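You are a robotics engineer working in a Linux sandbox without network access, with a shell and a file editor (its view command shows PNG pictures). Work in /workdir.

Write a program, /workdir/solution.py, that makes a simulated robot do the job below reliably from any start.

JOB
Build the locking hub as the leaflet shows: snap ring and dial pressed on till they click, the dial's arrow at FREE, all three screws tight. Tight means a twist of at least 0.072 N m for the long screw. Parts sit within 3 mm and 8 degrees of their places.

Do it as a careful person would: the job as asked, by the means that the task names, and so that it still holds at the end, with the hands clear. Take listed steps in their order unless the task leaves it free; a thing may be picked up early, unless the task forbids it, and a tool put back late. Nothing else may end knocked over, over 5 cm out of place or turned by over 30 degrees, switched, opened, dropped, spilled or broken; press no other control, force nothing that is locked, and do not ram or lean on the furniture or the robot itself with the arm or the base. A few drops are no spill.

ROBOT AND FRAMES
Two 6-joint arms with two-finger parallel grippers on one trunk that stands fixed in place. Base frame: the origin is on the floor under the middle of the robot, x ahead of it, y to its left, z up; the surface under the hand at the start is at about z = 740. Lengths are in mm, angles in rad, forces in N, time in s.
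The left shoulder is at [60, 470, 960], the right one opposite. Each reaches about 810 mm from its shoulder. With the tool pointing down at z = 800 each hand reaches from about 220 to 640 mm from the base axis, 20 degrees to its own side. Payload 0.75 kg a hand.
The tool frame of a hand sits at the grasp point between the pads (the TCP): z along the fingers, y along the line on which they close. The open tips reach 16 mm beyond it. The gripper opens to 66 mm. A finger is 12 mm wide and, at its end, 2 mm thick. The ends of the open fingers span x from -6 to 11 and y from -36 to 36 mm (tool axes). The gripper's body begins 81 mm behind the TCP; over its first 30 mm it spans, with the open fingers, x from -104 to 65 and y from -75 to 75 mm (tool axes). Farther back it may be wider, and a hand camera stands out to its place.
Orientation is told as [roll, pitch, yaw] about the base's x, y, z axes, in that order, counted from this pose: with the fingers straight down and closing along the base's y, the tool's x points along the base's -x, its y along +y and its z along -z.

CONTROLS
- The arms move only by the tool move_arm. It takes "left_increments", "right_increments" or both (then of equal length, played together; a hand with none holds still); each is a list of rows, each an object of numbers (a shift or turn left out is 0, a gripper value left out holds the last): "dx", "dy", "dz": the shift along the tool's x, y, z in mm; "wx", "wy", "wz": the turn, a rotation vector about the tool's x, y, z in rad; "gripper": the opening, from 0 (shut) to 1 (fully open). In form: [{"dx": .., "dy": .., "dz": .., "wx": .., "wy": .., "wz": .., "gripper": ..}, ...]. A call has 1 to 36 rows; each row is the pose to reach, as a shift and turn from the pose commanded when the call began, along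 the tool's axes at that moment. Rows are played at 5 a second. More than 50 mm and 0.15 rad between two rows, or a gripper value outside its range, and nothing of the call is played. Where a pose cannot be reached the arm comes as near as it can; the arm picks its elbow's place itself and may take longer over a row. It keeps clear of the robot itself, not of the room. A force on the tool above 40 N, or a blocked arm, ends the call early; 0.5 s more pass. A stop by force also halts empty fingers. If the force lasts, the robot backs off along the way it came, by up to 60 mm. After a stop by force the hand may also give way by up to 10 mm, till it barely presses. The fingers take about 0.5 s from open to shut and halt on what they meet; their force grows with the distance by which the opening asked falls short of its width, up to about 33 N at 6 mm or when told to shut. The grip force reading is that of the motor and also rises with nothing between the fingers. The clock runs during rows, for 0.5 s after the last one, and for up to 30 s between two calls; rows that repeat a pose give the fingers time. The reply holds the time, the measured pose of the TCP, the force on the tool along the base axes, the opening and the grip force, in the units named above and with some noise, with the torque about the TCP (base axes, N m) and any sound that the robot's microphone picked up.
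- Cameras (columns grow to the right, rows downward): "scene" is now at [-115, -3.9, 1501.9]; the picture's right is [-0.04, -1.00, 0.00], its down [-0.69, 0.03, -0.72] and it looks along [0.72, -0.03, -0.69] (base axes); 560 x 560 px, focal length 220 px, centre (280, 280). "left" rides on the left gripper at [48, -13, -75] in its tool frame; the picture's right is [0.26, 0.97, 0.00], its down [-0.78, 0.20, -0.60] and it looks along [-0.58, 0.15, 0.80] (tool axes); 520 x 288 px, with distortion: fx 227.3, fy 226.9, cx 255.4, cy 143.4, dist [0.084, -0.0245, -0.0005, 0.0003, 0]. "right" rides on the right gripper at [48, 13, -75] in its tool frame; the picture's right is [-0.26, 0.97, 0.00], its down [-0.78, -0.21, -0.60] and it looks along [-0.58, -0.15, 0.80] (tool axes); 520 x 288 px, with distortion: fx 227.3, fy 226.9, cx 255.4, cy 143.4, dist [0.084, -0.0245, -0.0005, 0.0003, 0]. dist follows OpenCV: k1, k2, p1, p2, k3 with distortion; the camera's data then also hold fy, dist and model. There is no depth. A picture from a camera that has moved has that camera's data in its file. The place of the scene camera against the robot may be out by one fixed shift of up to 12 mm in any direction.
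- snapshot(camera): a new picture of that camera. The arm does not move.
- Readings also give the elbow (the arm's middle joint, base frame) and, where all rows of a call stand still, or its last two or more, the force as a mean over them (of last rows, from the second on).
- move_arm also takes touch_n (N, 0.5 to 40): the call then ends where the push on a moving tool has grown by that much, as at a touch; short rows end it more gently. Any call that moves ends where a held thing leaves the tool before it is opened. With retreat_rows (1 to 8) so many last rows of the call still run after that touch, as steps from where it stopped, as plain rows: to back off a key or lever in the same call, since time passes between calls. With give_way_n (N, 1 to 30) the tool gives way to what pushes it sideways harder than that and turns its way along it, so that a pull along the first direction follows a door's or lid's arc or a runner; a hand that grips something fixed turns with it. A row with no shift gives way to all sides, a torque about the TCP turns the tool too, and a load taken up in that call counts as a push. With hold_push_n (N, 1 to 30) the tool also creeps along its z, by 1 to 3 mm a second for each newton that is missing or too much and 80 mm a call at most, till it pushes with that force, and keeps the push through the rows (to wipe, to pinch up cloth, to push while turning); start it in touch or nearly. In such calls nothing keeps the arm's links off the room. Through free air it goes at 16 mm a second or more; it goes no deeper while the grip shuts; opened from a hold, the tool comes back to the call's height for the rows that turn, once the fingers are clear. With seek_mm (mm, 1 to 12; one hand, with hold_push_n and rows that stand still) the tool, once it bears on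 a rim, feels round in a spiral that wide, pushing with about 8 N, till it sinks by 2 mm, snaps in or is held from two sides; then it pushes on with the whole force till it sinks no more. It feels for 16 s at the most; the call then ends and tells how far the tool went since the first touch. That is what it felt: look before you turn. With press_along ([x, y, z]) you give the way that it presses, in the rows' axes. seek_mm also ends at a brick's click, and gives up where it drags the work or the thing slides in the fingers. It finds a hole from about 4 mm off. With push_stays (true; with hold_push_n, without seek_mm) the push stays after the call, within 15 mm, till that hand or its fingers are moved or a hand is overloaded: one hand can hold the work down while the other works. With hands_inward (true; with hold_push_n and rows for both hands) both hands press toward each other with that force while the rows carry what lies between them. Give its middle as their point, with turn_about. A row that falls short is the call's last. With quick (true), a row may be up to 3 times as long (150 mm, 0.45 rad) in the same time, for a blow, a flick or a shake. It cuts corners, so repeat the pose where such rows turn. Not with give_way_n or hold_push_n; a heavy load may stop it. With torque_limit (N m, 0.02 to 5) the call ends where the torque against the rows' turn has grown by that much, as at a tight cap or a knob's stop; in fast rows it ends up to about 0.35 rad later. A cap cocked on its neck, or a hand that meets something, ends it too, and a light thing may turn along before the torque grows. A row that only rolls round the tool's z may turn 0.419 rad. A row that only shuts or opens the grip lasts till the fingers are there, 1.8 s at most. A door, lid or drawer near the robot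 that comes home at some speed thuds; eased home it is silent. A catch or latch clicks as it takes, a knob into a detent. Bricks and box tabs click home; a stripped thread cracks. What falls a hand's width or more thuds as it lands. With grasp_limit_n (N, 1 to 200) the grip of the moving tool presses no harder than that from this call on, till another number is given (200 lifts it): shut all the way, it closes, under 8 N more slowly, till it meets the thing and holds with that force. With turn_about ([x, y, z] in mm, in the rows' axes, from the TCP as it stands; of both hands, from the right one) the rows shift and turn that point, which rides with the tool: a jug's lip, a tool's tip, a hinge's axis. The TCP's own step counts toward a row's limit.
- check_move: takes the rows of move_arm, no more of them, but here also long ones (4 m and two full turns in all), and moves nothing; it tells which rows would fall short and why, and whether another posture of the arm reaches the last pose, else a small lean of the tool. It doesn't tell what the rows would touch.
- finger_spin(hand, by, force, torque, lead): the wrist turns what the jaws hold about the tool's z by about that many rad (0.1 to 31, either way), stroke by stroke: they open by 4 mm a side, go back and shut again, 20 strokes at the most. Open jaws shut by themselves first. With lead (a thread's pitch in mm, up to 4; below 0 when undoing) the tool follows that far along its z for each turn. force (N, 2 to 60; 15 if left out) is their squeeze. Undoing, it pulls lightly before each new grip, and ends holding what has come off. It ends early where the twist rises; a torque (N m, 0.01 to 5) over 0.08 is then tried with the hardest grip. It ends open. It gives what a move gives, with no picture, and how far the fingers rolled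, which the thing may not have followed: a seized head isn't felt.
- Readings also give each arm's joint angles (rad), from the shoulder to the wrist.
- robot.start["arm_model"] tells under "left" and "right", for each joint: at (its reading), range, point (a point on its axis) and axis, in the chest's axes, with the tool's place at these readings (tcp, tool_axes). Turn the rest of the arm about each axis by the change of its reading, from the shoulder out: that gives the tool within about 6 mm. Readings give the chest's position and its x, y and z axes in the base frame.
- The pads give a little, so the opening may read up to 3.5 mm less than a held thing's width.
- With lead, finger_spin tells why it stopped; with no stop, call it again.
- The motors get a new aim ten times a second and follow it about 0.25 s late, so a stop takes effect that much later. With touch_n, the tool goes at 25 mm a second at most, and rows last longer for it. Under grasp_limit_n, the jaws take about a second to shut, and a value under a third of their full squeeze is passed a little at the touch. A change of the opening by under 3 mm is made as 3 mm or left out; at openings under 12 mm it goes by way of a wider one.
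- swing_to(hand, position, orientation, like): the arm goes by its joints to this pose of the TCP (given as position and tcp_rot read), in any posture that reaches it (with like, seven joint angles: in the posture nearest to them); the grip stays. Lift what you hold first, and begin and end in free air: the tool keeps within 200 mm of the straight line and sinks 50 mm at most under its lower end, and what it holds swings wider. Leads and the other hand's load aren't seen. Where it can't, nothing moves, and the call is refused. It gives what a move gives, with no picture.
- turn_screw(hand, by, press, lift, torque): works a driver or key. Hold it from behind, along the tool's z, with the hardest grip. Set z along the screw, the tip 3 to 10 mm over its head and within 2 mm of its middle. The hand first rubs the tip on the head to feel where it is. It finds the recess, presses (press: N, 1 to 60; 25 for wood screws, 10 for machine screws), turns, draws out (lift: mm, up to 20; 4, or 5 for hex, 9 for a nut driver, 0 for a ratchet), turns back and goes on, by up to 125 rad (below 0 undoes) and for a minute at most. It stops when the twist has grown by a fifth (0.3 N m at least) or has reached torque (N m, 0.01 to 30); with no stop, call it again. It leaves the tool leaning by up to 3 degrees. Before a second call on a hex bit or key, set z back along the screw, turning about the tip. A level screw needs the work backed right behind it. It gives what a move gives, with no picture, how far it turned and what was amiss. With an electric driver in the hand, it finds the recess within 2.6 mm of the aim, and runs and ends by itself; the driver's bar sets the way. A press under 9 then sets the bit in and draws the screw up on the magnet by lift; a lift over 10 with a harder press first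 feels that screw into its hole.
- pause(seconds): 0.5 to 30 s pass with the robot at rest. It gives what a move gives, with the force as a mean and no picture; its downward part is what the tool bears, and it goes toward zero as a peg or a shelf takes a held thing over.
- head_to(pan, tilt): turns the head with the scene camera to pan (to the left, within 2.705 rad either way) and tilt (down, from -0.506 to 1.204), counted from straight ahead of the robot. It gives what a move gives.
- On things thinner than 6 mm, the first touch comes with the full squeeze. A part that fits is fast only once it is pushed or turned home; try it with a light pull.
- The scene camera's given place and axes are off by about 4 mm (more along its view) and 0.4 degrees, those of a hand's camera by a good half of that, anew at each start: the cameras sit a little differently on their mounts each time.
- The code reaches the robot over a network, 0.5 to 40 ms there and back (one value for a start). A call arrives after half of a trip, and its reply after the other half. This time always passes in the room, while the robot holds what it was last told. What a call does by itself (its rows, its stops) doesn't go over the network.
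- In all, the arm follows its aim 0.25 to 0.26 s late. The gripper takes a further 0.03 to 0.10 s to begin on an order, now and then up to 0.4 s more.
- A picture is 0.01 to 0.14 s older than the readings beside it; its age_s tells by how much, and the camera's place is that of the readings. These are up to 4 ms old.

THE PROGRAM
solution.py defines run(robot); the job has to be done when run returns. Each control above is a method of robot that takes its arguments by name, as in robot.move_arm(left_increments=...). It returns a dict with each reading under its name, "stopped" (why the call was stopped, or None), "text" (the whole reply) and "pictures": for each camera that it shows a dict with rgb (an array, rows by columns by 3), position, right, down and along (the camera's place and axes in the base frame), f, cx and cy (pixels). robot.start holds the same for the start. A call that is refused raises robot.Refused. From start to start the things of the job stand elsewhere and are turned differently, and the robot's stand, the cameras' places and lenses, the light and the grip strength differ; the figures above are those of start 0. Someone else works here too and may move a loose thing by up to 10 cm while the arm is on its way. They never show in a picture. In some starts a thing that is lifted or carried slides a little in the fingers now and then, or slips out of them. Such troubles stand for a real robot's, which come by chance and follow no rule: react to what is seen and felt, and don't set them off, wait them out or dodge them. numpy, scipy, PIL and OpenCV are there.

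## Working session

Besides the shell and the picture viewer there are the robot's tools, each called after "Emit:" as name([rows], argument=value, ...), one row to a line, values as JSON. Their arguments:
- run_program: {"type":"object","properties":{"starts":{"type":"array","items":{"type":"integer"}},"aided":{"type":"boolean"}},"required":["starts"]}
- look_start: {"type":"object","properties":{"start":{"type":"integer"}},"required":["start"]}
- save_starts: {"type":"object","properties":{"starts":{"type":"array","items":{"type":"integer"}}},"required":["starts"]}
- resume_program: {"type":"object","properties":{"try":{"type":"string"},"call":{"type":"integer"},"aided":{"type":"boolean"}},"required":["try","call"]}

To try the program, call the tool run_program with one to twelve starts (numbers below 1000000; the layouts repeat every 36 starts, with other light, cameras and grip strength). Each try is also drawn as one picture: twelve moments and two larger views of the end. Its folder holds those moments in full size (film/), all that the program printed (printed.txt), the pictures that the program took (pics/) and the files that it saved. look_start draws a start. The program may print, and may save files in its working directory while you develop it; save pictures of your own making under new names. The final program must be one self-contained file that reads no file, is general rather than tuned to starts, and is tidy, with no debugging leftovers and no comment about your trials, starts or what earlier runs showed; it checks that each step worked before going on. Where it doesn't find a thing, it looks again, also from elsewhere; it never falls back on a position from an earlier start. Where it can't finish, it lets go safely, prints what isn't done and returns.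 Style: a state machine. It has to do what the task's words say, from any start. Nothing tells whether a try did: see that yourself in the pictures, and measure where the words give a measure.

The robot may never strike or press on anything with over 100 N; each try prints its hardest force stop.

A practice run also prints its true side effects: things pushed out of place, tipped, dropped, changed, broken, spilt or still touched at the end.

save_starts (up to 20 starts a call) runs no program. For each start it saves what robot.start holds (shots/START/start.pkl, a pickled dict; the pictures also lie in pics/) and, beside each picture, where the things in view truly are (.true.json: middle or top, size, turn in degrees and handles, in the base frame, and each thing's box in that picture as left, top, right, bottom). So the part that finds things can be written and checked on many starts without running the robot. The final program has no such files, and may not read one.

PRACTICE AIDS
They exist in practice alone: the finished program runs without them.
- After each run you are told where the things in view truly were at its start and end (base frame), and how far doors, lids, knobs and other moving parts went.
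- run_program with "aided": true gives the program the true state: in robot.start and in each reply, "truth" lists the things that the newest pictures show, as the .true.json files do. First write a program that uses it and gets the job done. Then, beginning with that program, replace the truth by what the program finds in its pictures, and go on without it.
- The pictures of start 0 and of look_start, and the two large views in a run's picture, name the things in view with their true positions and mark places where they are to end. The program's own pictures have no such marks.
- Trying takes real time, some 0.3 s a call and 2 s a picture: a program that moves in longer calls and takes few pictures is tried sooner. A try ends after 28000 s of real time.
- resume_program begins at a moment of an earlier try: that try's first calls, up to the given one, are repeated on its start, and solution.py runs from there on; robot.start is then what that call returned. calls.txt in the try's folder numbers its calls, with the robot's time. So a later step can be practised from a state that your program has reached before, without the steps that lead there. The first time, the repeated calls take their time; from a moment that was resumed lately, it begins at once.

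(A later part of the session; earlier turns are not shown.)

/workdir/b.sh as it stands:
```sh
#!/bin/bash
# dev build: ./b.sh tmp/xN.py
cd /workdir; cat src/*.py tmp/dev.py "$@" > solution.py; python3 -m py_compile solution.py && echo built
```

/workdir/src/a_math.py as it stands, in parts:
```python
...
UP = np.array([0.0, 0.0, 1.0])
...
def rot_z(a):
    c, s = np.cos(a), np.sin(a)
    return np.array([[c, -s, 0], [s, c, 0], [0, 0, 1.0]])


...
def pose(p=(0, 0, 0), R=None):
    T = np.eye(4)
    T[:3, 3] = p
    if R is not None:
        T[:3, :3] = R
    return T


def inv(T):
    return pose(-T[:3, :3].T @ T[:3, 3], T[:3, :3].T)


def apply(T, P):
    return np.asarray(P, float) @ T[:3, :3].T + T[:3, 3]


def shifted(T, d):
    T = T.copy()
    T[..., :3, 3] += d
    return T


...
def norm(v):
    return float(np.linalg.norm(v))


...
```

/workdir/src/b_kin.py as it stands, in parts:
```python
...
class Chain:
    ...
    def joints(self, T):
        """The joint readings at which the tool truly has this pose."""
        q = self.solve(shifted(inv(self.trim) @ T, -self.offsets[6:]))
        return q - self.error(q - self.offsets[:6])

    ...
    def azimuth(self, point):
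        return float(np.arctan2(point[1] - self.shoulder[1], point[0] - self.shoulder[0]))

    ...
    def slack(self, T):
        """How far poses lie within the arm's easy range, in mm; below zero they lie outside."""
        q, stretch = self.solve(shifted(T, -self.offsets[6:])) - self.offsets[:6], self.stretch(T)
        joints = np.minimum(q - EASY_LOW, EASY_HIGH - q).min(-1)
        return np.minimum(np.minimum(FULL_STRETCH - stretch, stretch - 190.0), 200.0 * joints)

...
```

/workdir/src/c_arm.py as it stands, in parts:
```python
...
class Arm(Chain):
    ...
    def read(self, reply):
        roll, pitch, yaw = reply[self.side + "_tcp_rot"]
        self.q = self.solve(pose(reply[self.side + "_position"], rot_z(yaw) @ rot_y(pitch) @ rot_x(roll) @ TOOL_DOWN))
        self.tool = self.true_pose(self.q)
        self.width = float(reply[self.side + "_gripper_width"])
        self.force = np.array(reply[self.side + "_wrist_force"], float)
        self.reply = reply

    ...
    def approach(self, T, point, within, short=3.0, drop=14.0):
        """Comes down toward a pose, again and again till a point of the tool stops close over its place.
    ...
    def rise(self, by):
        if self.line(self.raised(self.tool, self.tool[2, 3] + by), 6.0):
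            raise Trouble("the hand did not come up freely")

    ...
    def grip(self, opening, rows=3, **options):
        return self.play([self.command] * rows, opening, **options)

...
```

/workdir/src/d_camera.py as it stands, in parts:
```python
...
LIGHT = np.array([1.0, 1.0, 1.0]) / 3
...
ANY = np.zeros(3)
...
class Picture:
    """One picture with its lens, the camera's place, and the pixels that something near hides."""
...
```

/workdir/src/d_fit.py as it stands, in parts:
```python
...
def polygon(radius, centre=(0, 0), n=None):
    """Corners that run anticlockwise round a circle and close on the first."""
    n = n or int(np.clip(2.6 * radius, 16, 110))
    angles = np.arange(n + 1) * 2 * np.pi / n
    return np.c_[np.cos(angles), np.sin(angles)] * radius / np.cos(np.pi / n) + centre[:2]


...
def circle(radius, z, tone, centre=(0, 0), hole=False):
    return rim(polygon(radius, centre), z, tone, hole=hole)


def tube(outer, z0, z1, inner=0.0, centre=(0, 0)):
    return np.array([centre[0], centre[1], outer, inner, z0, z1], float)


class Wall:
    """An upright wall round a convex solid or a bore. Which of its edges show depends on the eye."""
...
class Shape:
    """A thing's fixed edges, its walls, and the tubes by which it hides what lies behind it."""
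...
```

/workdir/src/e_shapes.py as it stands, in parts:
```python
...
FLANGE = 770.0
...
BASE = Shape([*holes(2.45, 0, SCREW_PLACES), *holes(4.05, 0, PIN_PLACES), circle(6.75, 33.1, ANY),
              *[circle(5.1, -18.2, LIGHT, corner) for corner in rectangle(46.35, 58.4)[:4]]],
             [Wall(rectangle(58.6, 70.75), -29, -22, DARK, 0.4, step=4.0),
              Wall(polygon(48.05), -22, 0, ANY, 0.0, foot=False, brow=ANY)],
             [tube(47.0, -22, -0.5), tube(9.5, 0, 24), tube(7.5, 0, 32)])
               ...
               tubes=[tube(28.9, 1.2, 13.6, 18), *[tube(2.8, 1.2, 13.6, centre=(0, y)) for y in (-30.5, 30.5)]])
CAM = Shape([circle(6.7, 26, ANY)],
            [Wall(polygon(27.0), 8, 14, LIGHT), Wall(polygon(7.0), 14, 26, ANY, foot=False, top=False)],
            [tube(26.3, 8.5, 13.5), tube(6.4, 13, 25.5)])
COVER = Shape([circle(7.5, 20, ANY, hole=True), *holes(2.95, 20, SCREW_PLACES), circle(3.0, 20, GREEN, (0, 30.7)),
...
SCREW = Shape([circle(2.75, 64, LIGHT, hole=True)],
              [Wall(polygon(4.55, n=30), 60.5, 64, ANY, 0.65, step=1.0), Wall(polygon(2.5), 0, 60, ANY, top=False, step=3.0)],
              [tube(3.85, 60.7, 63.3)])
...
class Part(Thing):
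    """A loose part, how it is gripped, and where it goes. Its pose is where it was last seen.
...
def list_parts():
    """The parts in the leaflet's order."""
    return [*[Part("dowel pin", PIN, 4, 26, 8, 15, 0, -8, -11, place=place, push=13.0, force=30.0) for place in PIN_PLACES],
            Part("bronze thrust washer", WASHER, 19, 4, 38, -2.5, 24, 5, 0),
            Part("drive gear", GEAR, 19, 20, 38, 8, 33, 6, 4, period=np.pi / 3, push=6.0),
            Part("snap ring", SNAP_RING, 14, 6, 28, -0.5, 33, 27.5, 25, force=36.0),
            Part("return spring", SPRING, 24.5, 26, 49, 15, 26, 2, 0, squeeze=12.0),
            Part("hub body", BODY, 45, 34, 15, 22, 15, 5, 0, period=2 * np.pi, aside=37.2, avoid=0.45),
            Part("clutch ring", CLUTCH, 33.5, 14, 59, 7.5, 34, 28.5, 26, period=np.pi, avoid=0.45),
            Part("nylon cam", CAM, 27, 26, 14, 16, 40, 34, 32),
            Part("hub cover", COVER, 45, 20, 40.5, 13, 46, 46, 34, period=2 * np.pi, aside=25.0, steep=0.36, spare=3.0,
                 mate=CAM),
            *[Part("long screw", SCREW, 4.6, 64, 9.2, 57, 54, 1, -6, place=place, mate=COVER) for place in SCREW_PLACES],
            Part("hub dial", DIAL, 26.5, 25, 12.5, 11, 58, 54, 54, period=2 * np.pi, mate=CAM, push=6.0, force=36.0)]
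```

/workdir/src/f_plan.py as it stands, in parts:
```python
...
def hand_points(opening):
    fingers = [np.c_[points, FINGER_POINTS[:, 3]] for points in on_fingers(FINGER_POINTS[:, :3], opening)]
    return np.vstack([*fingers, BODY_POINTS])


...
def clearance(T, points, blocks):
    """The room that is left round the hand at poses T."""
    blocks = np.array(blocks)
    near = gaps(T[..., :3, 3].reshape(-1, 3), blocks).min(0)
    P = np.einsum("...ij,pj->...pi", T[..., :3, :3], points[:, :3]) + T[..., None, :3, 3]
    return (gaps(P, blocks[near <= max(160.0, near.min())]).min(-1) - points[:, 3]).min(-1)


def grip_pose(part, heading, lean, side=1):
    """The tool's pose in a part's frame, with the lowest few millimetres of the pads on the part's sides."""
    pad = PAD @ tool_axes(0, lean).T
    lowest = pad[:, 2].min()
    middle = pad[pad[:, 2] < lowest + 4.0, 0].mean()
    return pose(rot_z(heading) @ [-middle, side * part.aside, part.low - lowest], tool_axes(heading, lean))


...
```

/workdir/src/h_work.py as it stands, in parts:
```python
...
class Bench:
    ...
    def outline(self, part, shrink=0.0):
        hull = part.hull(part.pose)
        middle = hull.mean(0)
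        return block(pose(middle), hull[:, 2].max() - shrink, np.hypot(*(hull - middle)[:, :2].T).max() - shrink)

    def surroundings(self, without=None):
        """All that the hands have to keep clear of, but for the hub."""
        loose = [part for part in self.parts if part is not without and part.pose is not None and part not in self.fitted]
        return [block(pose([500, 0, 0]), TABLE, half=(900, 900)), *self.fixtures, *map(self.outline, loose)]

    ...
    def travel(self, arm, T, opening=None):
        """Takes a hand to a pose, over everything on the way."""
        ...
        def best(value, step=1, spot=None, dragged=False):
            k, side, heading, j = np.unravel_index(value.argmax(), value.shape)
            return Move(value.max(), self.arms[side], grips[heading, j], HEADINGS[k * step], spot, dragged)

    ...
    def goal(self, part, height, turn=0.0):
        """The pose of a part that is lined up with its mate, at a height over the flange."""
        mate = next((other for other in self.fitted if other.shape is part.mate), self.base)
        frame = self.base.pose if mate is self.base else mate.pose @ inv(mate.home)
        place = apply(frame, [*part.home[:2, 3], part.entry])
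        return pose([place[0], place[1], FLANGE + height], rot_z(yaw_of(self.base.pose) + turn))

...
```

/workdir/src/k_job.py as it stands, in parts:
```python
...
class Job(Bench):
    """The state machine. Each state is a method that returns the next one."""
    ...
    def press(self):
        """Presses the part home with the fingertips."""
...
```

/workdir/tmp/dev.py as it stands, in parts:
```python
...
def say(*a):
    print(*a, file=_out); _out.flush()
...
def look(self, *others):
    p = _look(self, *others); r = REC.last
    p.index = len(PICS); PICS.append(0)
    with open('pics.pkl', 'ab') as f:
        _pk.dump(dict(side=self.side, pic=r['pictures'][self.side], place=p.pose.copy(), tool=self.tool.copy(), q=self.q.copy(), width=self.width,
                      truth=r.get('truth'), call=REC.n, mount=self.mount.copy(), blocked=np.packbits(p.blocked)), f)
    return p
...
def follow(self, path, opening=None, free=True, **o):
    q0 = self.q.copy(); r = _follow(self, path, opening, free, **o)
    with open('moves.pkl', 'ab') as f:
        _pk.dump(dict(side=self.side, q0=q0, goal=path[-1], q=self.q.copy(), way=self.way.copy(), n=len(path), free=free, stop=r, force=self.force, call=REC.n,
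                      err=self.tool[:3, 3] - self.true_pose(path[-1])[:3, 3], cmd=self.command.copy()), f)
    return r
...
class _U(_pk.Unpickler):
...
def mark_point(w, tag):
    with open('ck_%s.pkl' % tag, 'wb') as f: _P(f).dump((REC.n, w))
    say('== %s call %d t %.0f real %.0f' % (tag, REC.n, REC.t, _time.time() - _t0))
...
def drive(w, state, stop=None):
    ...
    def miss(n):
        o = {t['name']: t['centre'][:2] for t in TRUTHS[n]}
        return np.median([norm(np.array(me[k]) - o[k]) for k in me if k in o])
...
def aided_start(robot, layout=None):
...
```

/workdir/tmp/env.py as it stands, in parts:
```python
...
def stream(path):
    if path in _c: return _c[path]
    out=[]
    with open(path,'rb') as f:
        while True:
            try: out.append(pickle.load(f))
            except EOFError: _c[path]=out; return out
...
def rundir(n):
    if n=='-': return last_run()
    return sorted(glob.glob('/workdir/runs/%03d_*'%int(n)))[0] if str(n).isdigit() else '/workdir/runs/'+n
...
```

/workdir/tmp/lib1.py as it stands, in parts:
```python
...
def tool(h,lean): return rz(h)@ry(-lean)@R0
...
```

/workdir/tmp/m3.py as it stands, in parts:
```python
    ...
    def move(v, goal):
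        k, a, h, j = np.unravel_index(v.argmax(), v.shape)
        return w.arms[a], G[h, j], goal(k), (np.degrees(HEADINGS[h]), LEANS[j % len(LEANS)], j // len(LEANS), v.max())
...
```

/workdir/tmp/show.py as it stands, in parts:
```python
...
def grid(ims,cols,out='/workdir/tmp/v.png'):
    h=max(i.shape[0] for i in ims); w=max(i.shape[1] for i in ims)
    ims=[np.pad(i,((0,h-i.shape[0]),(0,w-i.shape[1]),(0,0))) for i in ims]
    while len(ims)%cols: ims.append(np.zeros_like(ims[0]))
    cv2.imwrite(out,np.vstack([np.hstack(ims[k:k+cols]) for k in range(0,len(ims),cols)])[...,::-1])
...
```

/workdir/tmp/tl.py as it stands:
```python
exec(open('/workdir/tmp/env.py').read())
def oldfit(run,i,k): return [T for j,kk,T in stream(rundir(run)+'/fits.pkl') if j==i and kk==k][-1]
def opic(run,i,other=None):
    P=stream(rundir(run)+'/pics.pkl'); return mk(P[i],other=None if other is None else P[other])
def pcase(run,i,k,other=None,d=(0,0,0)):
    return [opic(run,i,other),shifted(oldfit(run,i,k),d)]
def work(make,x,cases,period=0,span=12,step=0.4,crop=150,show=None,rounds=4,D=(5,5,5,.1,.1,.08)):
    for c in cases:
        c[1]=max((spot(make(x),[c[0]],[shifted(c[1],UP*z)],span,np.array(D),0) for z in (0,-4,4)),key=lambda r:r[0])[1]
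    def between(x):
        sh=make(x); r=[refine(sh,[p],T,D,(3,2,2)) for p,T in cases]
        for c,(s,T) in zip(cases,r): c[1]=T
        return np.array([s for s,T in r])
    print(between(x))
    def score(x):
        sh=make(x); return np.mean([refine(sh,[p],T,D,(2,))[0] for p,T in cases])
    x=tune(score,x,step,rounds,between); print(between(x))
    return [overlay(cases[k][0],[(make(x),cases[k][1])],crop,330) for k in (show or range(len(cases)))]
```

```bash
cd /workdir && cat >> tmp/tl.py <<'E'
def ncase(run,i,name,hide=True):
    P=stream(rundir(run)+'/pics.pkl'); F=stream(rundir(run)+'/fits2.pkl'); e=P[i]
    p=Picture(e['pic'],e['place']); p.blocked=np.unpackbits(e['blocked'])[:p.blocked.size].reshape(p.blocked.shape)
    _,place,ts=[f for f in F if f[0]==i][-1]; p.pose=place
    return [p,[T for n,T,s in ts if n==name][-1]]
E
cat > /tmp/t1.py <<'E'
exec(open('/workdir/tmp/tl.py').read())
cases=[ncase('037_start3',i,'CAM') for i in (99,100,101,103,104,105,106,107,108)]
def make(x):
    z0,z1,r,rs,rt=x
    return Shape([circle(rt,26,ANY)],[Wall(polygon(r),z0,z1,LIGHT,0.3),Wall(polygon(rs),z1,26,ANY,foot=False,top=False)],[tube(r-0.7,z0+.5,z1-.5),tube(6.4,13,25.5)])
ims=work(make,[6,14,27,7,6.3],cases,span=4,D=(3,3,3,.05,.05,.08),crop=130)
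for c in cases: print(c[1][:3,3])
grid(ims[:8],4)
E
python3 /tmp/t1.py
```

```text
[0.86 0.82 0.86 0.74 0.73 0.79 0.91 0.71 0.85]
dims [ 5.93 14.61 27.    6.9   7.19] score 0.834
[0.88 0.89 0.9  0.82 0.72 0.83 0.89 0.68 0.85]
[ 468.31 -235.65  743.6 ]
[ 468.13 -235.49  743.46]
[ 465.69 -236.79  761.88]
[498.42 -23.8  821.42]
[500.62 -27.8  819.92]
[496.51 -21.8  805.99]
[497.63 -23.87 805.22]
[497.15 -20.86 805.17]
[498.85 -23.61 804.6 ]
```

View /workdir/tmp/v.png

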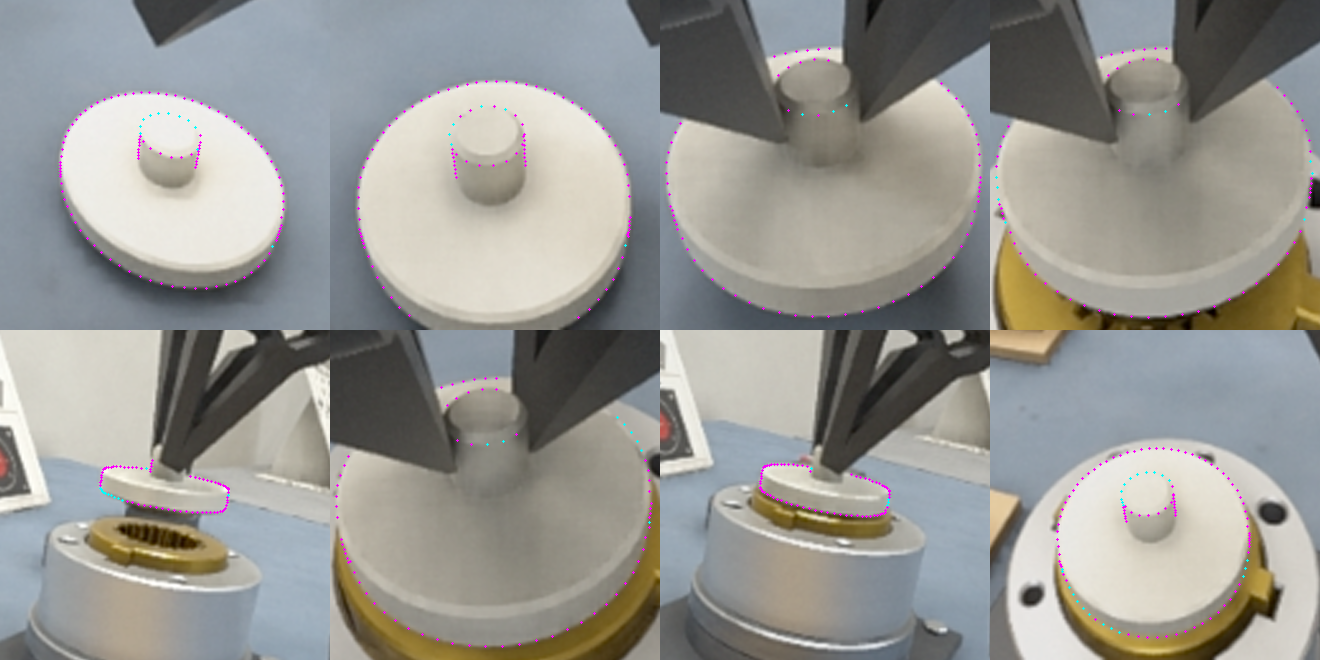

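```bash
cd /workdir && python3 - <<'E'
import re
s=open('src/e_shapes.py').read()
s=s.replace('''CAM = Shape([circle(6.7, 26, ANY)],
            [Wall(polygon(27.0), 8, 14, LIGHT), Wall(polygon(7.0), 14, 26, ANY, foot=False, top=False)],
            [tube(26.3, 8.5, 13.5), tube(6.4, 13, 25.5)])''','''CAM = Shape([circle(7.0, 25.6, ANY)],
            [Wall(polygon(27.0), 5.6, 14.3, LIGHT), Wall(polygon(6.9), 14.3, 25.6, ANY, foot=False, top=False)],
            [tube(26.3, 6.1, 13.8), tube(6.3, 13, 25.1)])''')
s=s.replace('Part("nylon cam", CAM, 27, 26, 14, 16, 40, 34, 32)','Part("nylon cam", CAM, 27, 26, 14, 16, 40, 36, 35)')
s=s.replace('40.5, 13, 46, 46, 34,','40.5, 13, 49, 49, 34,')
s=s.replace('12.5, 11, 58, 54, 54,','12.5, 11, 61, 55, 54,')
open('src/e_shapes.py','w').write(s)
E
cat > tmp/x16.py <<'E'
def strue(c):
    ts=[t for t in REC.truth if t['name']=='long screw']
    if not ts: return 'none'
    t=min(ts,key=lambda t:norm(np.array(t['centre'][:2])-c[:2]))
    return 'z%s yaw %s tilt %s xy %s'%(t['foot_top_z'],t['yaw'],t['tilt'],t['centre'][:2])
def swing(w,arm,part,T0):
    blocks=w.surroundings(part); best=None
    for lean in (0.0,0.2,0.35,0.48,0.6,0.72):
        hs=arm.azimuth(T0[:3,3])+np.arange(-2.4,2.41,0.08)
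        Ts=np.array([T0@grip_pose(part,h,lean) for h in hs])
        ok=(arm.slack(Ts)>4)&(clearance(Ts,hand_points(16),blocks)>0)
        lab,n=ndimage.label(ok)
        for k in range(1,n+1):
            i=np.flatnonzero(lab==k)[:30]; v=min(len(i),24)-8*lean
            if best is None or v>best[0]: best=(v,lean,hs[i][::-1],Ts[i][::-1])
    say('swing lean',best[1],'span',np.degrees(np.ptp(best[2])))
    return best[3],best[1]
def let_go(self,arm):
    part=arm.held.part
    if part.shape is not SCREW or self.move.spot is not None: return _let_go(self,arm)
    S=arm.tool@arm.held.pose; c=self.goal(part,0)[:3,3]
    arm.look(); say('entered',strue(c),S[:3,3]-c)
    T=arm.tool.copy(); head=apply(S,[0,0,62]); pt=apply(inv(T),head)
    arm.press(shifted(T,-UP),pt,-UP*4,rows=2); arm.look(); say('pressed',strue(c))
    path=[]
    for a in np.arange(0.08,1.5,0.08):
        U=pose(head)@pose(R=rot_z(-a))@pose(-head)@shifted(T,-UP*1.5)
        if arm.slack(U)<-3: break
        path.append(arm.joints(U))
    if path: arm.follow(path,free=False)
    arm.look(); say('turned',len(path)*4.6,strue(c))
    arm.held=None; arm.grip(17,3); arm.look(); say('open',strue(c))
    arm.rise(25); arm.look(); say('risen',strue(c))
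    mark_point(self,'t')
    part.low=60.5; T0=pose([c[0],c[1],FLANGE-6])
    Ts,lean=swing(self,arm,part,T0); Q=[arm.joints(T) for T in Ts]; pt=apply(inv(Ts[0]),T0[:3,3]+UP*62)
    self.travel(arm,shifted(Ts[0],UP*25),17)
    way=arm.approach(Ts[0],pt,1.0,4.0); arm.follow([way(2),way(0)])
    for k in range(30):
        m0=arm.miss(Ts[0],pt)@rot_z(arm.azimuth(c))
        arm.grip(0,1,grasp_limit_n=200); wd=arm.width
        arm.follow(Q[1:],free=False); tq=np.array(arm.reply[arm.side+'_ft_torque']); F=arm.force; w2=arm.width
        m1=arm.miss(Ts[-1],pt)@rot_z(arm.azimuth(c))
        arm.grip(17,1)
        arm.follow(Q[::-1][1:]); arm.look()
        say(k,'m0',np.round(m0,1),'w',wd,w2,'m1',np.round(m1,1),'F',np.round(F),'tq',tq,strue(c))
    arm.rise(25); mark_point(self,'u')
    raise SystemExit
_let_go=Job.let_go; Job.let_go=let_go
def run(robot):
    w=aided_start(robot)
    screws=[p for p in w.parts if p.shape is SCREW]; s=screws[0]
    near=min(screws,key=lambda p:norm(p.pose[:2,3]-[250,0])); s.pose,near.pose=near.pose,s.pose
    w.fixtures+=[w.outline(p) for p in w.parts if p.pose is not None and p is not s]
    s.entry,s.free,s.mate=0,-2,BASE; w.parts=[s]
    try: drive(w,w.choose)
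    except SystemExit: pass
E
./b.sh tmp/x16.py
```

```text
built
```

Emit:
run_program(starts=[1,3,12], aided=true)

```text
start 1: the program ran to its end; ended at 546 s after 220 calls; force stops 0; side effects: none; picture: runs/038_start1/film.png
truly, at the start (base frame, mm): dowel pin middle [433.0, 255.0, 744.0], turned -178.0 degrees; dowel pin middle [436.0, 504.0, 753.0], turned 111.0 degrees; bronze thrust washer middle [320.0, 378.0, 766.0], turned -89.0 degrees; drive gear middle [278.0, 482.0, 756.0], turned 124.0 degrees; return spring middle [487.0, 460.0, 753.0], turned 73.0 degrees; hub body middle [346.0, 5.0, 757.0], turned -169.0 degrees; clutch ring middle [303.0, -130.0, 747.0], turned 70.0 degrees; nylon cam middle [373.0, -269.0, 753.0], turned 86.0 degrees; hub cover middle [500.0, -16.0, 750.0], turned 90.0 degrees; long screw middle [538.0, 214.0, 784.0], turned -94.0 degrees; long screw middle [535.0, 174.0, 784.0], turned -94.0 degrees; hub dial middle [577.0, -116.0, 752.0], turned 77.0 degrees; gear board middle [355.0, 368.0, 753.0], turned -89.0 degrees; long screw holder middle [538.0, 214.0, 766.0], turned -94.0 degrees; stubby screwdriver middle [658.0, -155.0, 794.0], turned -109.0 degrees; screwdriver holder middle [657.0, -151.0, 760.0], turned -102.0 degrees
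truly, at the end (base frame, mm): bronze thrust washer middle [320.0, 378.0, 766.0], turned -89.0 degrees; drive gear middle [278.0, 482.0, 756.0], turned 124.0 degrees; return spring middle [487.0, 460.0, 753.0], turned 73.0 degrees; hub body middle [346.0, 5.0, 757.0], turned -169.0 degrees; clutch ring middle [303.0, -130.0, 747.0], turned 70.0 degrees; nylon cam middle [373.0, -269.0, 753.0], turned 86.0 degrees; hub cover middle [500.0, -16.0, 750.0], turned 90.0 degrees; long screw middle [542.0, 254.0, 784.0], turned -94.0 degrees; long screw middle [538.0, 214.0, 784.0], turned -94.0 degrees; long screw middle [483.0, 135.0, 796.0], turned -102.0 degrees; hub dial middle [577.0, -116.0, 752.0], turned 77.0 degrees; long screw holder middle [538.0, 214.0, 766.0], turned -94.0 degrees; hub leaflet middle [717.0, 162.0, 873.0], turned -96.0 degrees; gear board middle [355.0, 368.0, 753.0], turned -89.0 degrees; stubby screwdriver middle [658.0, -155.0, 794.0], turned -109.0 degrees; screwdriver holder middle [657.0, -151.0, 760.0], turned -102.0 degrees

start 3: the program crashed; ended at 107 s after 54 calls; force stops 0; side effects: none; picture: runs/038_start3/film.png
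truly, at the start (base frame, mm): dowel pin middle [574.0, 271.0, 753.0], turned 44.0 degrees; bronze thrust washer middle [405.0, 168.0, 766.0], turned -84.0 degrees; drive gear middle [452.0, 366.0, 750.0], turned -138.0 degrees; return spring middle [330.0, -8.0, 753.0], turned 2.0 degrees; hub body middle [341.0, -113.0, 757.0], turned 13.0 degrees; clutch ring middle [423.0, -403.0, 747.0], turned -84.0 degrees; nylon cam middle [466.0, -228.0, 753.0], turned -14.0 degrees; hub cover middle [589.0, -146.0, 750.0], turned -107.0 degrees; snap ring middle [407.0, 98.0, 767.0], turned -84.0 degrees; long screw middle [632.0, 231.0, 784.0], turned -84.0 degrees; long screw middle [637.0, 191.0, 784.0], turned -84.0 degrees; long screw middle [641.0, 152.0, 784.0], turned -84.0 degrees; hub dial middle [651.0, -344.0, 752.0], turned 173.0 degrees; gear board middle [441.0, 162.0, 753.0], turned -84.0 degrees; stubby screwdriver middle [598.0, -251.0, 794.0], turned -99.0 degrees; screwdriver holder middle [597.0, -246.0, 760.0], turned -93.0 degrees
truly, at the end (base frame, mm): bronze thrust washer middle [405.0, 168.0, 766.0], turned -84.0 degrees; drive gear middle [452.0, 366.0, 750.0], turned -138.0 degrees; return spring middle [330.0, -8.0, 753.0], turned 2.0 degrees; hub body middle [341.0, -113.0, 757.0], turned 13.0 degrees; clutch ring middle [423.0, -403.0, 747.0], turned -84.0 degrees; nylon cam middle [466.0, -228.0, 753.0], turned -14.0 degrees; hub cover middle [589.0, -146.0, 750.0], turned -107.0 degrees; snap ring middle [407.0, 98.0, 767.0], turned -84.0 degrees; long screw middle [632.0, 231.0, 784.0], turned -84.0 degrees; long screw middle [637.0, 191.0, 784.0], turned -84.0 degrees; long screw middle [641.0, 152.0, 784.0], turned -84.0 degrees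; hub dial middle [651.0, -344.0, 752.0], turned 173.0 degrees; long screw holder middle [637.0, 191.0, 766.0], turned -84.0 degrees; gear board middle [441.0, 162.0, 753.0], turned -84.0 degrees; hub leaflet middle [812.0, -56.0, 873.0], turned -85.0 degrees; stubby screwdriver middle [598.0, -251.0, 794.0], turned -99.0 degrees
Traceback (most recent call last):
  File "solution.py", line 1606, in run
    try: drive(w,w.choose)
         ~~~~~^^^^^^^^^^^^
  File "solution.py", line 1517, in drive
    try: state = state()
                 ~~~~~^^
  File "solution.py", line 1274, in pick
    raise Trouble("the %s is not where it was" % part.name)
<run_path>.Trouble: the long screw is not where it was

start 12: the program ran to its end; ended at 419 s after 214 calls; force stops 0; side effects: none; picture: runs/038_start12/film.png
truly, at the start (base frame, mm): dowel pin middle [606.0, 134.0, 753.0], turned 151.0 degrees; dowel pin middle [474.0, 257.0, 753.0], turned -101.0 degrees; bronze thrust washer middle [302.0, 151.0, 766.0], turned -67.0 degrees; drive gear middle [433.0, 78.0, 758.0], turned 132.0 degrees; return spring middle [561.0, 0.0, 753.0], turned 172.0 degrees; hub body middle [446.0, -413.0, 757.0], turned -24.0 degrees; clutch ring middle [315.0, -227.0, 747.0], turned 52.0 degrees; nylon cam middle [340.0, -537.0, 753.0], turned -172.0 degrees; hub cover middle [583.0, -175.0, 750.0], turned 58.0 degrees; snap ring middle [324.0, 85.0, 767.0], turned -67.0 degrees; long screw middle [543.0, 183.0, 784.0], turned -105.0 degrees; long screw middle [533.0, 145.0, 784.0], turned -105.0 degrees; long screw middle [523.0, 106.0, 784.0], turned -105.0 degrees; hub dial middle [426.0, -176.0, 752.0], turned -157.0 degrees; gear board middle [338.0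, 156.0, 753.0], turned -67.0 degrees; stubby screwdriver middle [531.0, -299.0, 794.0], turned -97.0 degrees
truly, at the end (base frame, mm): dowel pin middle [606.0, 134.0, 753.0], turned 151.0 degrees; dowel pin middle [474.0, 257.0, 753.0], turned -101.0 degrees; bronze thrust washer middle [302.0, 151.0, 766.0], turned -67.0 degrees; drive gear middle [433.0, 78.0, 758.0], turned 132.0 degrees; return spring middle [561.0, 0.0, 753.0], turned 172.0 degrees; hub body middle [446.0, -413.0, 757.0], turned -24.0 degrees; clutch ring middle [315.0, -227.0, 747.0], turned 52.0 degrees; nylon cam middle [340.0, -537.0, 753.0], turned -172.0 degrees; hub cover middle [583.0, -175.0, 750.0], turned 58.0 degrees; snap ring middle [324.0, 85.0, 767.0], turned -67.0 degrees; long screw middle [543.0, 183.0, 784.0], turned -105.0 degrees; long screw middle [533.0, 145.0, 784.0], turned -105.0 degrees; long screw middle [483.0, -65.0, 796.0], turned -71.0 degrees; hub dial middle [426.0, -176.0, 752.0], turned -157.0 degrees; stubby screwdriver middle [531.0, -299.0, 794.0], turned -97.0 degrees; screwdriver holder middle [529.0, -295.0, 760.0], turned -91.0 degrees
```

```bash
cd /workdir && for s in 1 12 3; do echo "#### $s"; sed -n '/^== c0/,$p' runs/038_start$s/dbg.txt | cut -c1-200; done
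```

```text
#### 1
== c0 call 28 t 54 real 51
PLAN long screw left worth 2.29 lean 0.10 heading 0 turn 0 None False
  first pic 10 score 0.77 [-4.1  5.8 -0.2 -0.1  0.   0. ] TRUE 535 174 z752..816 yaw -4 tilt 0
  second pic 11 score [0.77 0.86] [-1.2  0.9  2.4 -0.2 -0.1 -0.5] [530.2  181.03 754.24]
   approach 2 [ 0.78 -0.19  0.75]
  miss [-0.42 -0.54  0.7 ]
  width 7.9 force 32.6
  hand pics [12] part [0.73] hub [] w 7.9 slid [ 1.4 -0.4 -0.7 -0.3 -0.9  0. ]
== h0 call 41 t 73 real 71
  post right [ 58.24   0.2    0.75 250.  ]
  hub right pic 13 score 0.68 [ 1.35  1.14 -0.06  0.02 -0.38 -0.73]
  calibrated 11 rms 1.13 [-0.66 -0.27  1.08  1.03 -0.57  3.9  -3.76  6.44  3.35] [-1.02  0.16  0.76  2.78 -2.25  2.44 -7.91  6.88  6.97] [440. 142.]
  hand pics [14, 15] part [0.67 0.8 ] hub [0.77 0.65] w 7.9 slid [ 0.2  0.1 -1.   0.   0.5  0. ]
    off [ 0.7  0.7 12.6  0.   0.3 -0.1] cams [ 0.2  0.  -0.3 -0.  -0.1  0. ] [ 0.1 -0.   0.1 -0.  -0.   0. ] TRUE 483 135 z781..846 yaw -1 tilt 1
   approach 1 [-0.13 -0.06  0.62]
    stroke [-0.89 -0.43 -0.04]
    push 0 [-0.44 -0.04 -0.07] F [ 0.  0. 13.] w 7.4 
    push 3 [-0.8  -0.13  0.03] F [-8. -0.  9.] w 7.4 
  hand pics [16, 17] part [0.7  0.83] hub [0.73 0.65] w 7.4 slid [ 1.5 -0.2 -0.3  0.1 -1.2 -0. ]
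    off [ 0.7  0.2 -0.2  0.2 -1.4  0.2] cams [-0.2 -0.   0.   0.1 -0.2 -0. ] [-0.1  0.2  0.2 -0.  -0.   0. ] TRUE 483 135 z769..833 yaw -30 tilt 0
    push 0 [-0.65 -0.64 -0.08] F [-15.  -0.   9.] w 7.4 
    push 3 [-0.71 -0.56 -0.08] F [-10.   1.   8.] w 7.4 
== i0 call 56 t 91 real 97
entered z[769.0, 833.0] yaw -120.0 tilt 0 xy [483.0, 135.0] [-0.9  -0.   -0.08]
pressed z[769.0, 833.0] yaw -120.0 tilt 0 xy [483.0, 135.0]
turned 82.8 z[769.0, 833.0] yaw 160.0 tilt 0 xy [483.0, 135.0]
open z[769.0, 833.0] yaw 160.0 tilt 0 xy [483.0, 135.0]
risen z[769.0, 833.0] yaw 160.0 tilt 0 xy [483.0, 135.0]
== t call 65 t 99 real 111
swing lean 0.0 span 132.9262084703511
   approach 1 [ 1.02 -0.12 -0.55]
0 m0 [-0.5 -0.5 -1.6] w 7.8 7.8 m1 [ 0.3  0.7 -2.4] F [ 13. -10.  -5.] tq [0.11 0.13 0.  ] z[768.0, 832.0] yaw 28.0 tilt 0 xy [483.0, 135.0]
1 m0 [0.4 1.7 1.2] w 7.8 7.8 m1 [-0.4  0.3  0.6] F [ 2. -1. -6.] tq [-0.07 -0.16  0.01] z[768.0, 832.0] yaw -103.0 tilt 0 xy [482.0, 135.0]
2 m0 [-0.5  0.1  0.3] w 7.8 7.8 m1 [ 0.3  0.7 -0.2] F [ 7. -6. -2.] tq [-0.14 -0.07  0.02] z[768.0, 832.0] yaw 125.0 tilt 0 xy [482.0, 135.0]
3 m0 [0.4 0.1 0.6] w 7.8 7.8 m1 [-0.3  0.1  0. ] F [ 8. -7.  0.] tq [0.17 0.13 0.02] z[767.0, 831.0] yaw -8.0 tilt 0 xy [483.0, 135.0]
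4 m0 [-0.1 -0.5 -0.1] w 7.8 7.8 m1 [-0.1  0.3 -0.5] F [ 4. -3. -4.] tq [-0.17 -0.05  0.03] z[767.0, 831.0] yaw -140.0 tilt 0 xy [482.0, 135.0]
5 m0 [-0.2 -1.  -0.1] w 7.8 7.8 m1 [ 0.2  0.6 -0.8] F [ 8. -8. -0.] tq [0.21 0.09 0.01] z[767.0, 831.0] yaw 87.0 tilt 0 xy [483.0, 135.0]
6 m0 [ 0.2 -0.3  0.1] w 7.8 7.9 m1 [-0.3  0.4 -0.3] F [ 5. -4. -5.] tq [-0.04 -0.17  0.02] z[767.0, 831.0] yaw -44.0 tilt 0 xy [482.0, 135.0]
7 m0 [ 0.3  0.5 -0. ] w 7.9 7.9 m1 [-0.2  0.4 -0.6] F [ 9. -8. -2.] tq [ 0.15  0.11 -0.01] z[766.0, 830.0] yaw -176.0 tilt 0 xy [483.0, 135.0]
8 m0 [-0.5  0.4 -0.4] w 7.9 7.9 m1 [ 0.4  0.7 -0.5] F [ 8. -8. -0.] tq [ 0.15  0.13 -0.01] z[766.0, 830.0] yaw 53.0 tilt 0 xy [482.0, 135.0]
9 m0 [-0.1 -0.6 -0.2] w 7.8 7.8 m1 [-0.1  0.5 -0.6] F [10. -8. -2.] tq [0.16 0.12 0.01] z[766.0, 830.0] yaw -78.0 tilt 0 xy [483.0, 135.0]
10 m0 [-0.3  1.   0.4] w 7.8 7.8 m1 [0.4 0.6 0. ] F [ 7. -6. -0.] tq [-0.1   0.   -0.01] z[765.0, 829.0] yaw 150.0 tilt 0 xy [482.0, 135.0]
11 m0 [ 1.  -0.4 -0.3] w 7.8 7.8 m1 [-0.6 -0.3 -0.9] F [ 5. -4. -2.] tq [ 0.05 -0.09  0.06] z[765.0, 829.0] yaw 19.0 tilt 0 xy [482.0, 135.0]
12 m0 [0.3 0.9 0.2] w 7.8 7.8 m1 [-0.1  0.5 -0.3] F [ 7. -6. -1.] tq [-0.16 -0.06  0.05] z[765.0, 829.0] yaw -112.0 tilt 0 xy [482.0, 135.0]
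13 m0 [0.6 0.3 0.1] w 7.7 7.7 m1 [-0.5  0.1 -0.5] F [ 9. -8. -0.] tq [0.15 0.11 0.01] z[764.0, 828.0] yaw 115.0 tilt 0 xy [483.0, 135.0]
14 m0 [-1.  -0.9 -0. ] w 7.7 7.8 m1 [ 0.7  1.1 -0.5] F [ 9. -6. -5.] tq [-0.01 -0.02 -0.01] z[764.0, 828.0] yaw -15.0 tilt 0 xy [483.0, 135.0]
15 m0 [-0.5 -0.3  0.1] w 7.4 7.4 m1 [0.9 1.3 0.6] F [ 9. -7. -2.] tq [0.07 0.09 0.15] z[764.0, 828.0] yaw -101.0 tilt 0 xy [483.0, 135.0]
16 m0 [-0.7 -0.5  0.2] w 7.4 7.4 m1 [-1.1 -0.5  0.6] F [ 0. -0. -2.] tq [ 0.03 -0.04  0.09] z[764.0, 828.0] yaw -101.0 tilt 0 xy [482.0, 135.0]
17 m0 [ 0.6  1.1 -0.3] w 7.8 7.8 m1 [-0.5 -0.  -1.2] F [ 8. -7. -3.] tq [0.16 0.1  0.02] z[764.0, 828.0] yaw -101.0 tilt 0 xy [483.0, 135.0]
18 m0 [-0.2  0.1  0.1] w 7.4 7.4 m1 [-0.8 -0.1  0.5] F [ 2. -2. -4.] tq [-0.01  0.02  0.12] z[764.0, 828.0] yaw -101.0 tilt 0 xy [483.0, 135.0]
19 m0 [ 0.3 -0.1  0.3] w 7.4 7.4 m1 [-0.8 -0.3  0.6] F [ 7. -6.  0.] tq [0.09 0.19 0.07] z[764.0, 828.0] yaw -101.0 tilt 0 xy [483.0, 135.0]
20 m0 [-0.2 -0.8  0.1] w 7.4 7.4 m1 [-0.7 -0.3  0.5] F [ 7. -7. -1.] tq [0.17 0.1  0.09] z[764.0, 828.0] yaw -101.0 tilt 0 xy [483.0, 135.0]
21 m0 [-0.1  0.   0.1] w 7.4 7.4 m1 [-0.8 -0.   0.6] F [ 4. -4. -3.] tq [0.13 0.12 0.06] z[764.0, 828.0] yaw -101.0 tilt 0 xy [483.0, 135.0]
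22 m0 [-0.1 -0.2 -0.4] w 7.7 7.8 m1 [-0.6 -0.2 -1.1] F [ 0. -1. -6.] tq [-0.13 -0.07  0.09] z[764.0, 828.0] yaw -101.0 tilt 0 xy [482.0, 135.0]
23 m0 [0.3 0.7 0.7] w 7.4 7.4 m1 [-1.4 -0.9  0.6] F [ 2. -3. -1.] tq [0.04 0.06 0.12] z[764.0, 828.0] yaw -102.0 tilt 0 xy [483.0, 135.0]
24 m0 [ 0.2 -0.1 -0.2] w 7.7 7.8 m1 [-1.1 -0.4 -1.3] F [ 2. -3. -7.] tq [-0.03 -0.01  0.06] z[764.0, 828.0] yaw -102.0 tilt 0 xy [482.0, 135.0]
25 m0 [-1.  -0.4 -0.5] w 7.7 7.8 m1 [-0.2  0.2 -0.6] F [ 7. -7.  0.] tq [0.15 0.14 0.1 ] z[764.0, 828.0] yaw -102.0 tilt 0 xy [483.0, 135.0]
26 m0 [ 0.5 -0.  -0.4] w 7.8 7.8 m1 [-0.8 -0.2 -1.3] F [ 1. -2. -7.] tq [-0.13 -0.1   0.06] z[764.0, 828.0] yaw -102.0 tilt 0 xy [482.0, 135.0]
27 m0 [-0.1 -0.2  0.2] w 7.4 7.4 m1 [-0.7 -0.2  0.6] F [ 6. -6.  1.] tq [0.14 0.12 0.1 ] z[764.0, 828.0] yaw -102.0 tilt 0 xy [483.0, 135.0]
28 m0 [ 0.  -0.4  0.1] w 7.4 7.4 m1 [-1.  -0.4  0.7] F [ 4. -4. -2.] tq [0.12 0.05 0.08] z[764.0, 828.0] yaw -102.0 tilt 0 xy [482.0, 135.0]
29 m0 [ 1.2  0.  -0.7] w 7.8 7.8 m1 [-1.1 -0.4 -1.6] F [ 9. -8. -2.] tq [0.14 0.06 0.08] z[764.0, 828.0] yaw -102.0 tilt 0 xy [483.0, 135.0]
== u call 220 t 546 real 587
#### 12
== c0 call 26 t 49 real 43
PLAN long screw left worth 2.12 lean 0.60 heading -60 turn 0 None False
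  first pic 10 score 0.77 [ 1.9 -1.8 -1.  -0.   0.1 -0. ] TRUE 523 106 z752..816 yaw -15 tilt 0
  second pic 11 score [0.73 0.58] [-0.2  1.4  0.7 -0.   0.1  0.7] [524.6  105.23 751.72]
   approach 0 [-0.26 -0.72  0.25]
  miss [ 0.14 -0.35  0.36]
  width 7.8 force 32.4
  hand pics [12] part [0.85] hub [] w 7.8 slid [ 1.2 -0.6  0.  -0.4 -0.7  0. ]
== h0 call 37 t 65 real 58
  post right [ 74.85   0.4    0.75 225.  ]
  hub right pic 13 score 0.84 [ 1.72  1.88  0.62 -0.04 -0.52 -0.16]
  calibrated 11 rms 1.33 [-0.58  0.17  0.05  2.58  0.21  1.53  3.34  1.05  4.84] [-1.54  0.17  0.16  4.68  5.13 -1.92 12.51 -1.93  4.46] [447. -65.]
  hand pics [14, 15] part [0.64 0.78] hub [0.9  0.85] w 7.8 slid [ 0.5  0.1  0.4 -0.2 -0.7  0. ]
    off [ 1.1  1.  12.6 -0.3 -1.   0. ] cams [ 0.4  0.3  0.7 -0.2 -0.2  0.1] [ 0.7  0.1  0.4 -0.  -0.   0. ] TRUE 482 -64 z782..846 yaw 0 tilt 1
   approach 1 [0.27 0.46 0.51]
    stroke [-0.56  0.76 -1.05]
  hand pics [16, 17] part [0.65 0.74] hub [0.72 0.81] w 7.8 slid [ 1.5 -1.3 -0.5 -0.7 -1.1 -0. ]
    off [ 1.6 -0.3 -1.8 -0.4 -1.1 -0. ] cams [-0.2  0.1 -0.3 -0.1 -0.1 -0. ] [-0.4  0.1 -0.1  0.  -0.  -0. ] TRUE 483 -65 z769..833 yaw 0 tilt 0
    push 0 [ 0.4   0.57 -1.89] F [-19.  -0.   3.] w 7.8 
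    push 3 [ 0.07  0.47 -1.8 ] F [-12.  -1.   4.] w 7.8 
== i0 call 50 t 83 real 81
entered z[769.0, 833.0] yaw -90.0 tilt 0 xy [483.0, -65.0] [ 0.41  0.24 -1.8 ]
pressed z[769.0, 833.0] yaw -89.0 tilt 0 xy [483.0, -65.0]
turned 23.0 z[769.0, 833.0] yaw -112.0 tilt 0 xy [482.0, -65.0]
open z[769.0, 833.0] yaw -112.0 tilt 0 xy [483.0, -65.0]
risen z[769.0, 833.0] yaw -112.0 tilt 0 xy [483.0, -65.0]
== t call 59 t 89 real 89
swing lean 0.72 span 82.50592249883861
   approach 1 [-0.53 -0.1  -0.38]
0 m0 [-0.9  0.4 -1.1] w 7.8 7.8 m1 [-0.6  0.5 -1.1] F [-9.  8.  0.] tq [ 0.01 -0.22  0.08] z[769.0, 833.0] yaw 165.0 tilt 0 xy [483.0, -65.0]
1 m0 [-0.2 -0.7  2.4] w 7.8 7.8 m1 [-0.3  0.4  2.8] F [-14.  14.   4.] tq [ 0.06 -0.12  0.06] z[768.0, 832.0] yaw 81.0 tilt 0 xy [483.0, -65.0]
2 m0 [-0.1 -0.6  1.2] w 7.8 7.8 m1 [-0.1  0.2  1. ] F [-11.  10.   2.] tq [-0.01 -0.25  0.08] z[768.0, 832.0] yaw -3.0 tilt 0 xy [483.0, -65.0]
3 m0 [-0.1  0.5  0.3] w 7.8 7.8 m1 [0.3 0.1 0.7] F [-12.  10.   3.] tq [ 0.03 -0.19  0.07] z[768.0, 832.0] yaw -85.0 tilt 0 xy [483.0, -65.0]
4 m0 [ 0.1 -0.4  0.1] w 7.8 7.8 m1 [-0.3  0.2  0.4] F [-11.  10.   1.] tq [ 0.01 -0.23  0.08] z[768.0, 832.0] yaw -168.0 tilt 0 xy [483.0, -65.0]
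5 m0 [ 0.2 -1.   0.4] w 7.8 7.8 m1 [-0.1  0.1  0.3] F [-11.  10.   0.] tq [-0.15 -0.12  0.12] z[768.0, 832.0] yaw 107.0 tilt 0 xy [483.0, -65.0]
6 m0 [-0.3  1.   0. ] w 7.8 7.8 m1 [ 0.1 -0.   0.1] F [-11.  10.   2.] tq [ 0.04 -0.16  0.06] z[767.0, 831.0] yaw 22.0 tilt 0 xy [483.0, -65.0]
7 m0 [ 0.8 -0.4 -0.4] w 7.8 7.8 m1 [ 0.7 -0.6  0.1] F [-8.  5. -1.] tq [-0.01 -0.25  0.09] z[767.0, 831.0] yaw -63.0 tilt 0 xy [483.0, -65.0]
8 m0 [-0.5  0.1 -0.7] w 7.8 7.8 m1 [-0.5  0.4 -0.3] F [-11.   9.   1.] tq [ 0.02 -0.23  0.11] z[767.0, 831.0] yaw -145.0 tilt 0 xy [483.0, -65.0]
9 m0 [0.8 0.5 0.4] w 7.8 7.8 m1 [ 0.7 -0.6  1.3] F [-10.   9.   2.] tq [ 0.04 -0.23  0.03] z[767.0, 831.0] yaw 131.0 tilt 0 xy [483.0, -65.0]
10 m0 [-0.8 -0.6 -0.3] w 7.8 7.8 m1 [-0.7  0.7 -0. ] F [-10.   9.   2.] tq [ 0.02 -0.18  0.09] z[767.0, 831.0] yaw 48.0 tilt 0 xy [483.0, -65.0]
11 m0 [0.1 0.1 0.1] w 7.8 7.8 m1 [ 0.1 -0.4  0.6] F [-9.  8.  1.] tq [ 0.01 -0.2   0.07] z[766.0, 830.0] yaw -34.0 tilt 0 xy [483.0, -65.0]
12 m0 [ 0.1 -0.3  0.4] w 7.8 7.8 m1 [-0.2  0.2  0.4] F [-10.   9.   1.] tq [-0.01 -0.21  0.08] z[766.0, 830.0] yaw -118.0 tilt 0 xy [483.0, -65.0]
13 m0 [ 0.1  0.8 -0.5] w 7.8 7.8 m1 [ 0.1 -0.1 -0.1] F [-11.   9.   0.] tq [-0.01 -0.25  0.05] z[766.0, 830.0] yaw 160.0 tilt 0 xy [483.0, -65.0]
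14 m0 [-0.4  0.1 -0.2] w 7.8 7.8 m1 [ 0.5 -0.3  1.1] F [-10.   9.   3.] tq [ 0.01 -0.21  0.05] z[766.0, 830.0] yaw 75.0 tilt 0 xy [483.0, -65.0]
15 m0 [ 0.7 -0.4  0.3] w 7.8 7.8 m1 [ 0.2 -0.1  0.6] F [-8.  7.  0.] tq [ 0.   -0.22  0.11] z[766.0, 830.0] yaw -9.0 tilt 0 xy [483.0, -65.0]
16 m0 [-0.5  0.2 -1.1] w 7.8 7.8 m1 [-0.1  0.1 -0.3] F [-10.   9.   1.] tq [-0.03 -0.24  0.12] z[766.0, 830.0] yaw -92.0 tilt 0 xy [483.0, -65.0]
17 m0 [0.2 1.  0.5] w 7.8 7.8 m1 [ 0.5 -0.4  0.6] F [-11.  11.   2.] tq [ 0.02 -0.23  0.03] z[765.0, 829.0] yaw -173.0 tilt 0 xy [483.0, -65.0]
18 m0 [0.3 0.6 0.1] w 7.8 7.8 m1 [ 0.1 -0.3  0.4] F [-9.  7.  1.] tq [ 0.02 -0.28  0.1 ] z[765.0, 829.0] yaw 104.0 tilt 0 xy [483.0, -65.0]
19 m0 [-0.4 -1.5 -0.1] w 7.8 7.8 m1 [-0.5  0.7  0.2] F [-12.  12.   3.] tq [ 0.02 -0.2   0.12] z[765.0, 829.0] yaw 18.0 tilt 0 xy [483.0, -65.0]
20 m0 [0.1 1.3 0.3] w 7.8 7.8 m1 [ 0.5 -0.5  0.7] F [-11.   7.   2.] tq [ 0.02 -0.23  0.09] z[765.0, 829.0] yaw -67.0 tilt 0 xy [483.0, -65.0]
21 m0 [ 0.1 -0.1 -0.1] w 7.8 7.8 m1 [-0.1  0.2  0.1] F [-10.  11.   1.] tq [ 0.   -0.22  0.09] z[765.0, 829.0] yaw -150.0 tilt 0 xy [483.0, -65.0]
22 m0 [ 0.3 -0.4  0.6] w 7.8 7.8 m1 [ 0.  -0.1  0.6] F [-9.  8.  2.] tq [ 0.   -0.21  0.09] z[764.0, 828.0] yaw 127.0 tilt 0 xy [483.0, -65.0]
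23 m0 [-0.5 -1.1 -1.7] w 7.8 7.8 m1 [-0.8  0.7 -1.4] F [-11.   8.  -0.] tq [ 0.   -0.2   0.08] z[764.0, 828.0] yaw 43.0 tilt 0 xy [483.0, -65.0]
24 m0 [-0.1  0.7 -0.2] w 7.8 7.8 m1 [0.  0.1 0.2] F [-11.  10.   1.] tq [ 0.03 -0.16  0.06] z[764.0, 828.0] yaw -40.0 tilt 0 xy [483.0, -65.0]
25 m0 [ 0.5 -0.2  0.4] w 7.8 7.8 m1 [-0.2  0.1  1. ] F [-12.  10.   2.] tq [ 0.03 -0.1   0.15] z[764.0, 828.0] yaw -70.0 tilt 0 xy [483.0, -65.0]
26 m0 [-0.3  0.1  0.1] w 7.8 6.5 m1 [ 2.1 -1.7  2.4] F [-8.  4.  0.] tq [-0.08 -0.15  0.09] z[764.0, 828.0] yaw -71.0 tilt 0 xy [483.0, -65.0]
27 m0 [-0.2  0.5 -0.9] w 7.8 7.8 m1 [ 0.2 -0.4 -0.1] F [-9.  6. -1.] tq [-0.03 -0.19  0.17] z[764.0, 828.0] yaw -71.0 tilt 0 xy [483.0, -65.0]
28 m0 [-0.2 -0.6  0.9] w 7.5 6.5 m1 [ 2.1 -1.7  2.3] F [-8.  6.  2.] tq [-0.12 -0.09  0.04] z[764.0, 828.0] yaw -71.0 tilt 0 xy [483.0, -65.0]
29 m0 [ 0.1  1.1 -0.4] w 7.8 7.8 m1 [ 0.5 -0.6  0.9] F [-10.   8.   1.] tq [-0.03 -0.18  0.15] z[764.0, 828.0] yaw -71.0 tilt 0 xy [483.0, -65.0]
== u call 214 t 419 real 466
#### 3
== c0 call 24 t 49 real 43
PLAN long screw left worth 2.12 lean 0.60 heading -50 turn 0 None False
  first pic 10 score 0.34 [-3.3 10.7  0.1  0.  -0.   0. ] TRUE 641 152 z752..816 yaw 6 tilt 0
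TROUBLE the long screw is not where it was
PLAN long screw left worth 2.12 lean 0.60 heading -50 turn 0 None False
  first pic 11 score 0.40 [-0.5 -2.   0.1 -0.   0.1  0. ] TRUE 641 152 z752..816 yaw 6 tilt 0
TROUBLE the long screw is not where it was
PLAN long screw left worth 2.12 lean 0.60 heading -50 turn 0 None False
  first pic 12 score 0.33 [ 5.1 20.   0.4  0.  -0.  -0. ] TRUE 637 191 z752..816 yaw 6 tilt 0
TROUBLE the long screw is not where it was
PLAN long screw left worth 2.12 lean 0.60 heading -50 turn 0 None False
  first pic 13 score 0.38 [ 4.8 20.7  0.9  0.  -0.1  0. ] TRUE 637 191 z752..816 yaw 6 tilt 0
TROUBLE the long screw is not where it was
PLAN long screw left worth 2.12 lean 0.60 heading -50 turn 0 None False
  first pic 14 score 0.39 [ 4.9 19.9  1.   0.  -0.   0. ] TRUE 637 191 z752..816 yaw 6 tilt 0
TROUBLE the long screw is not where it was
```

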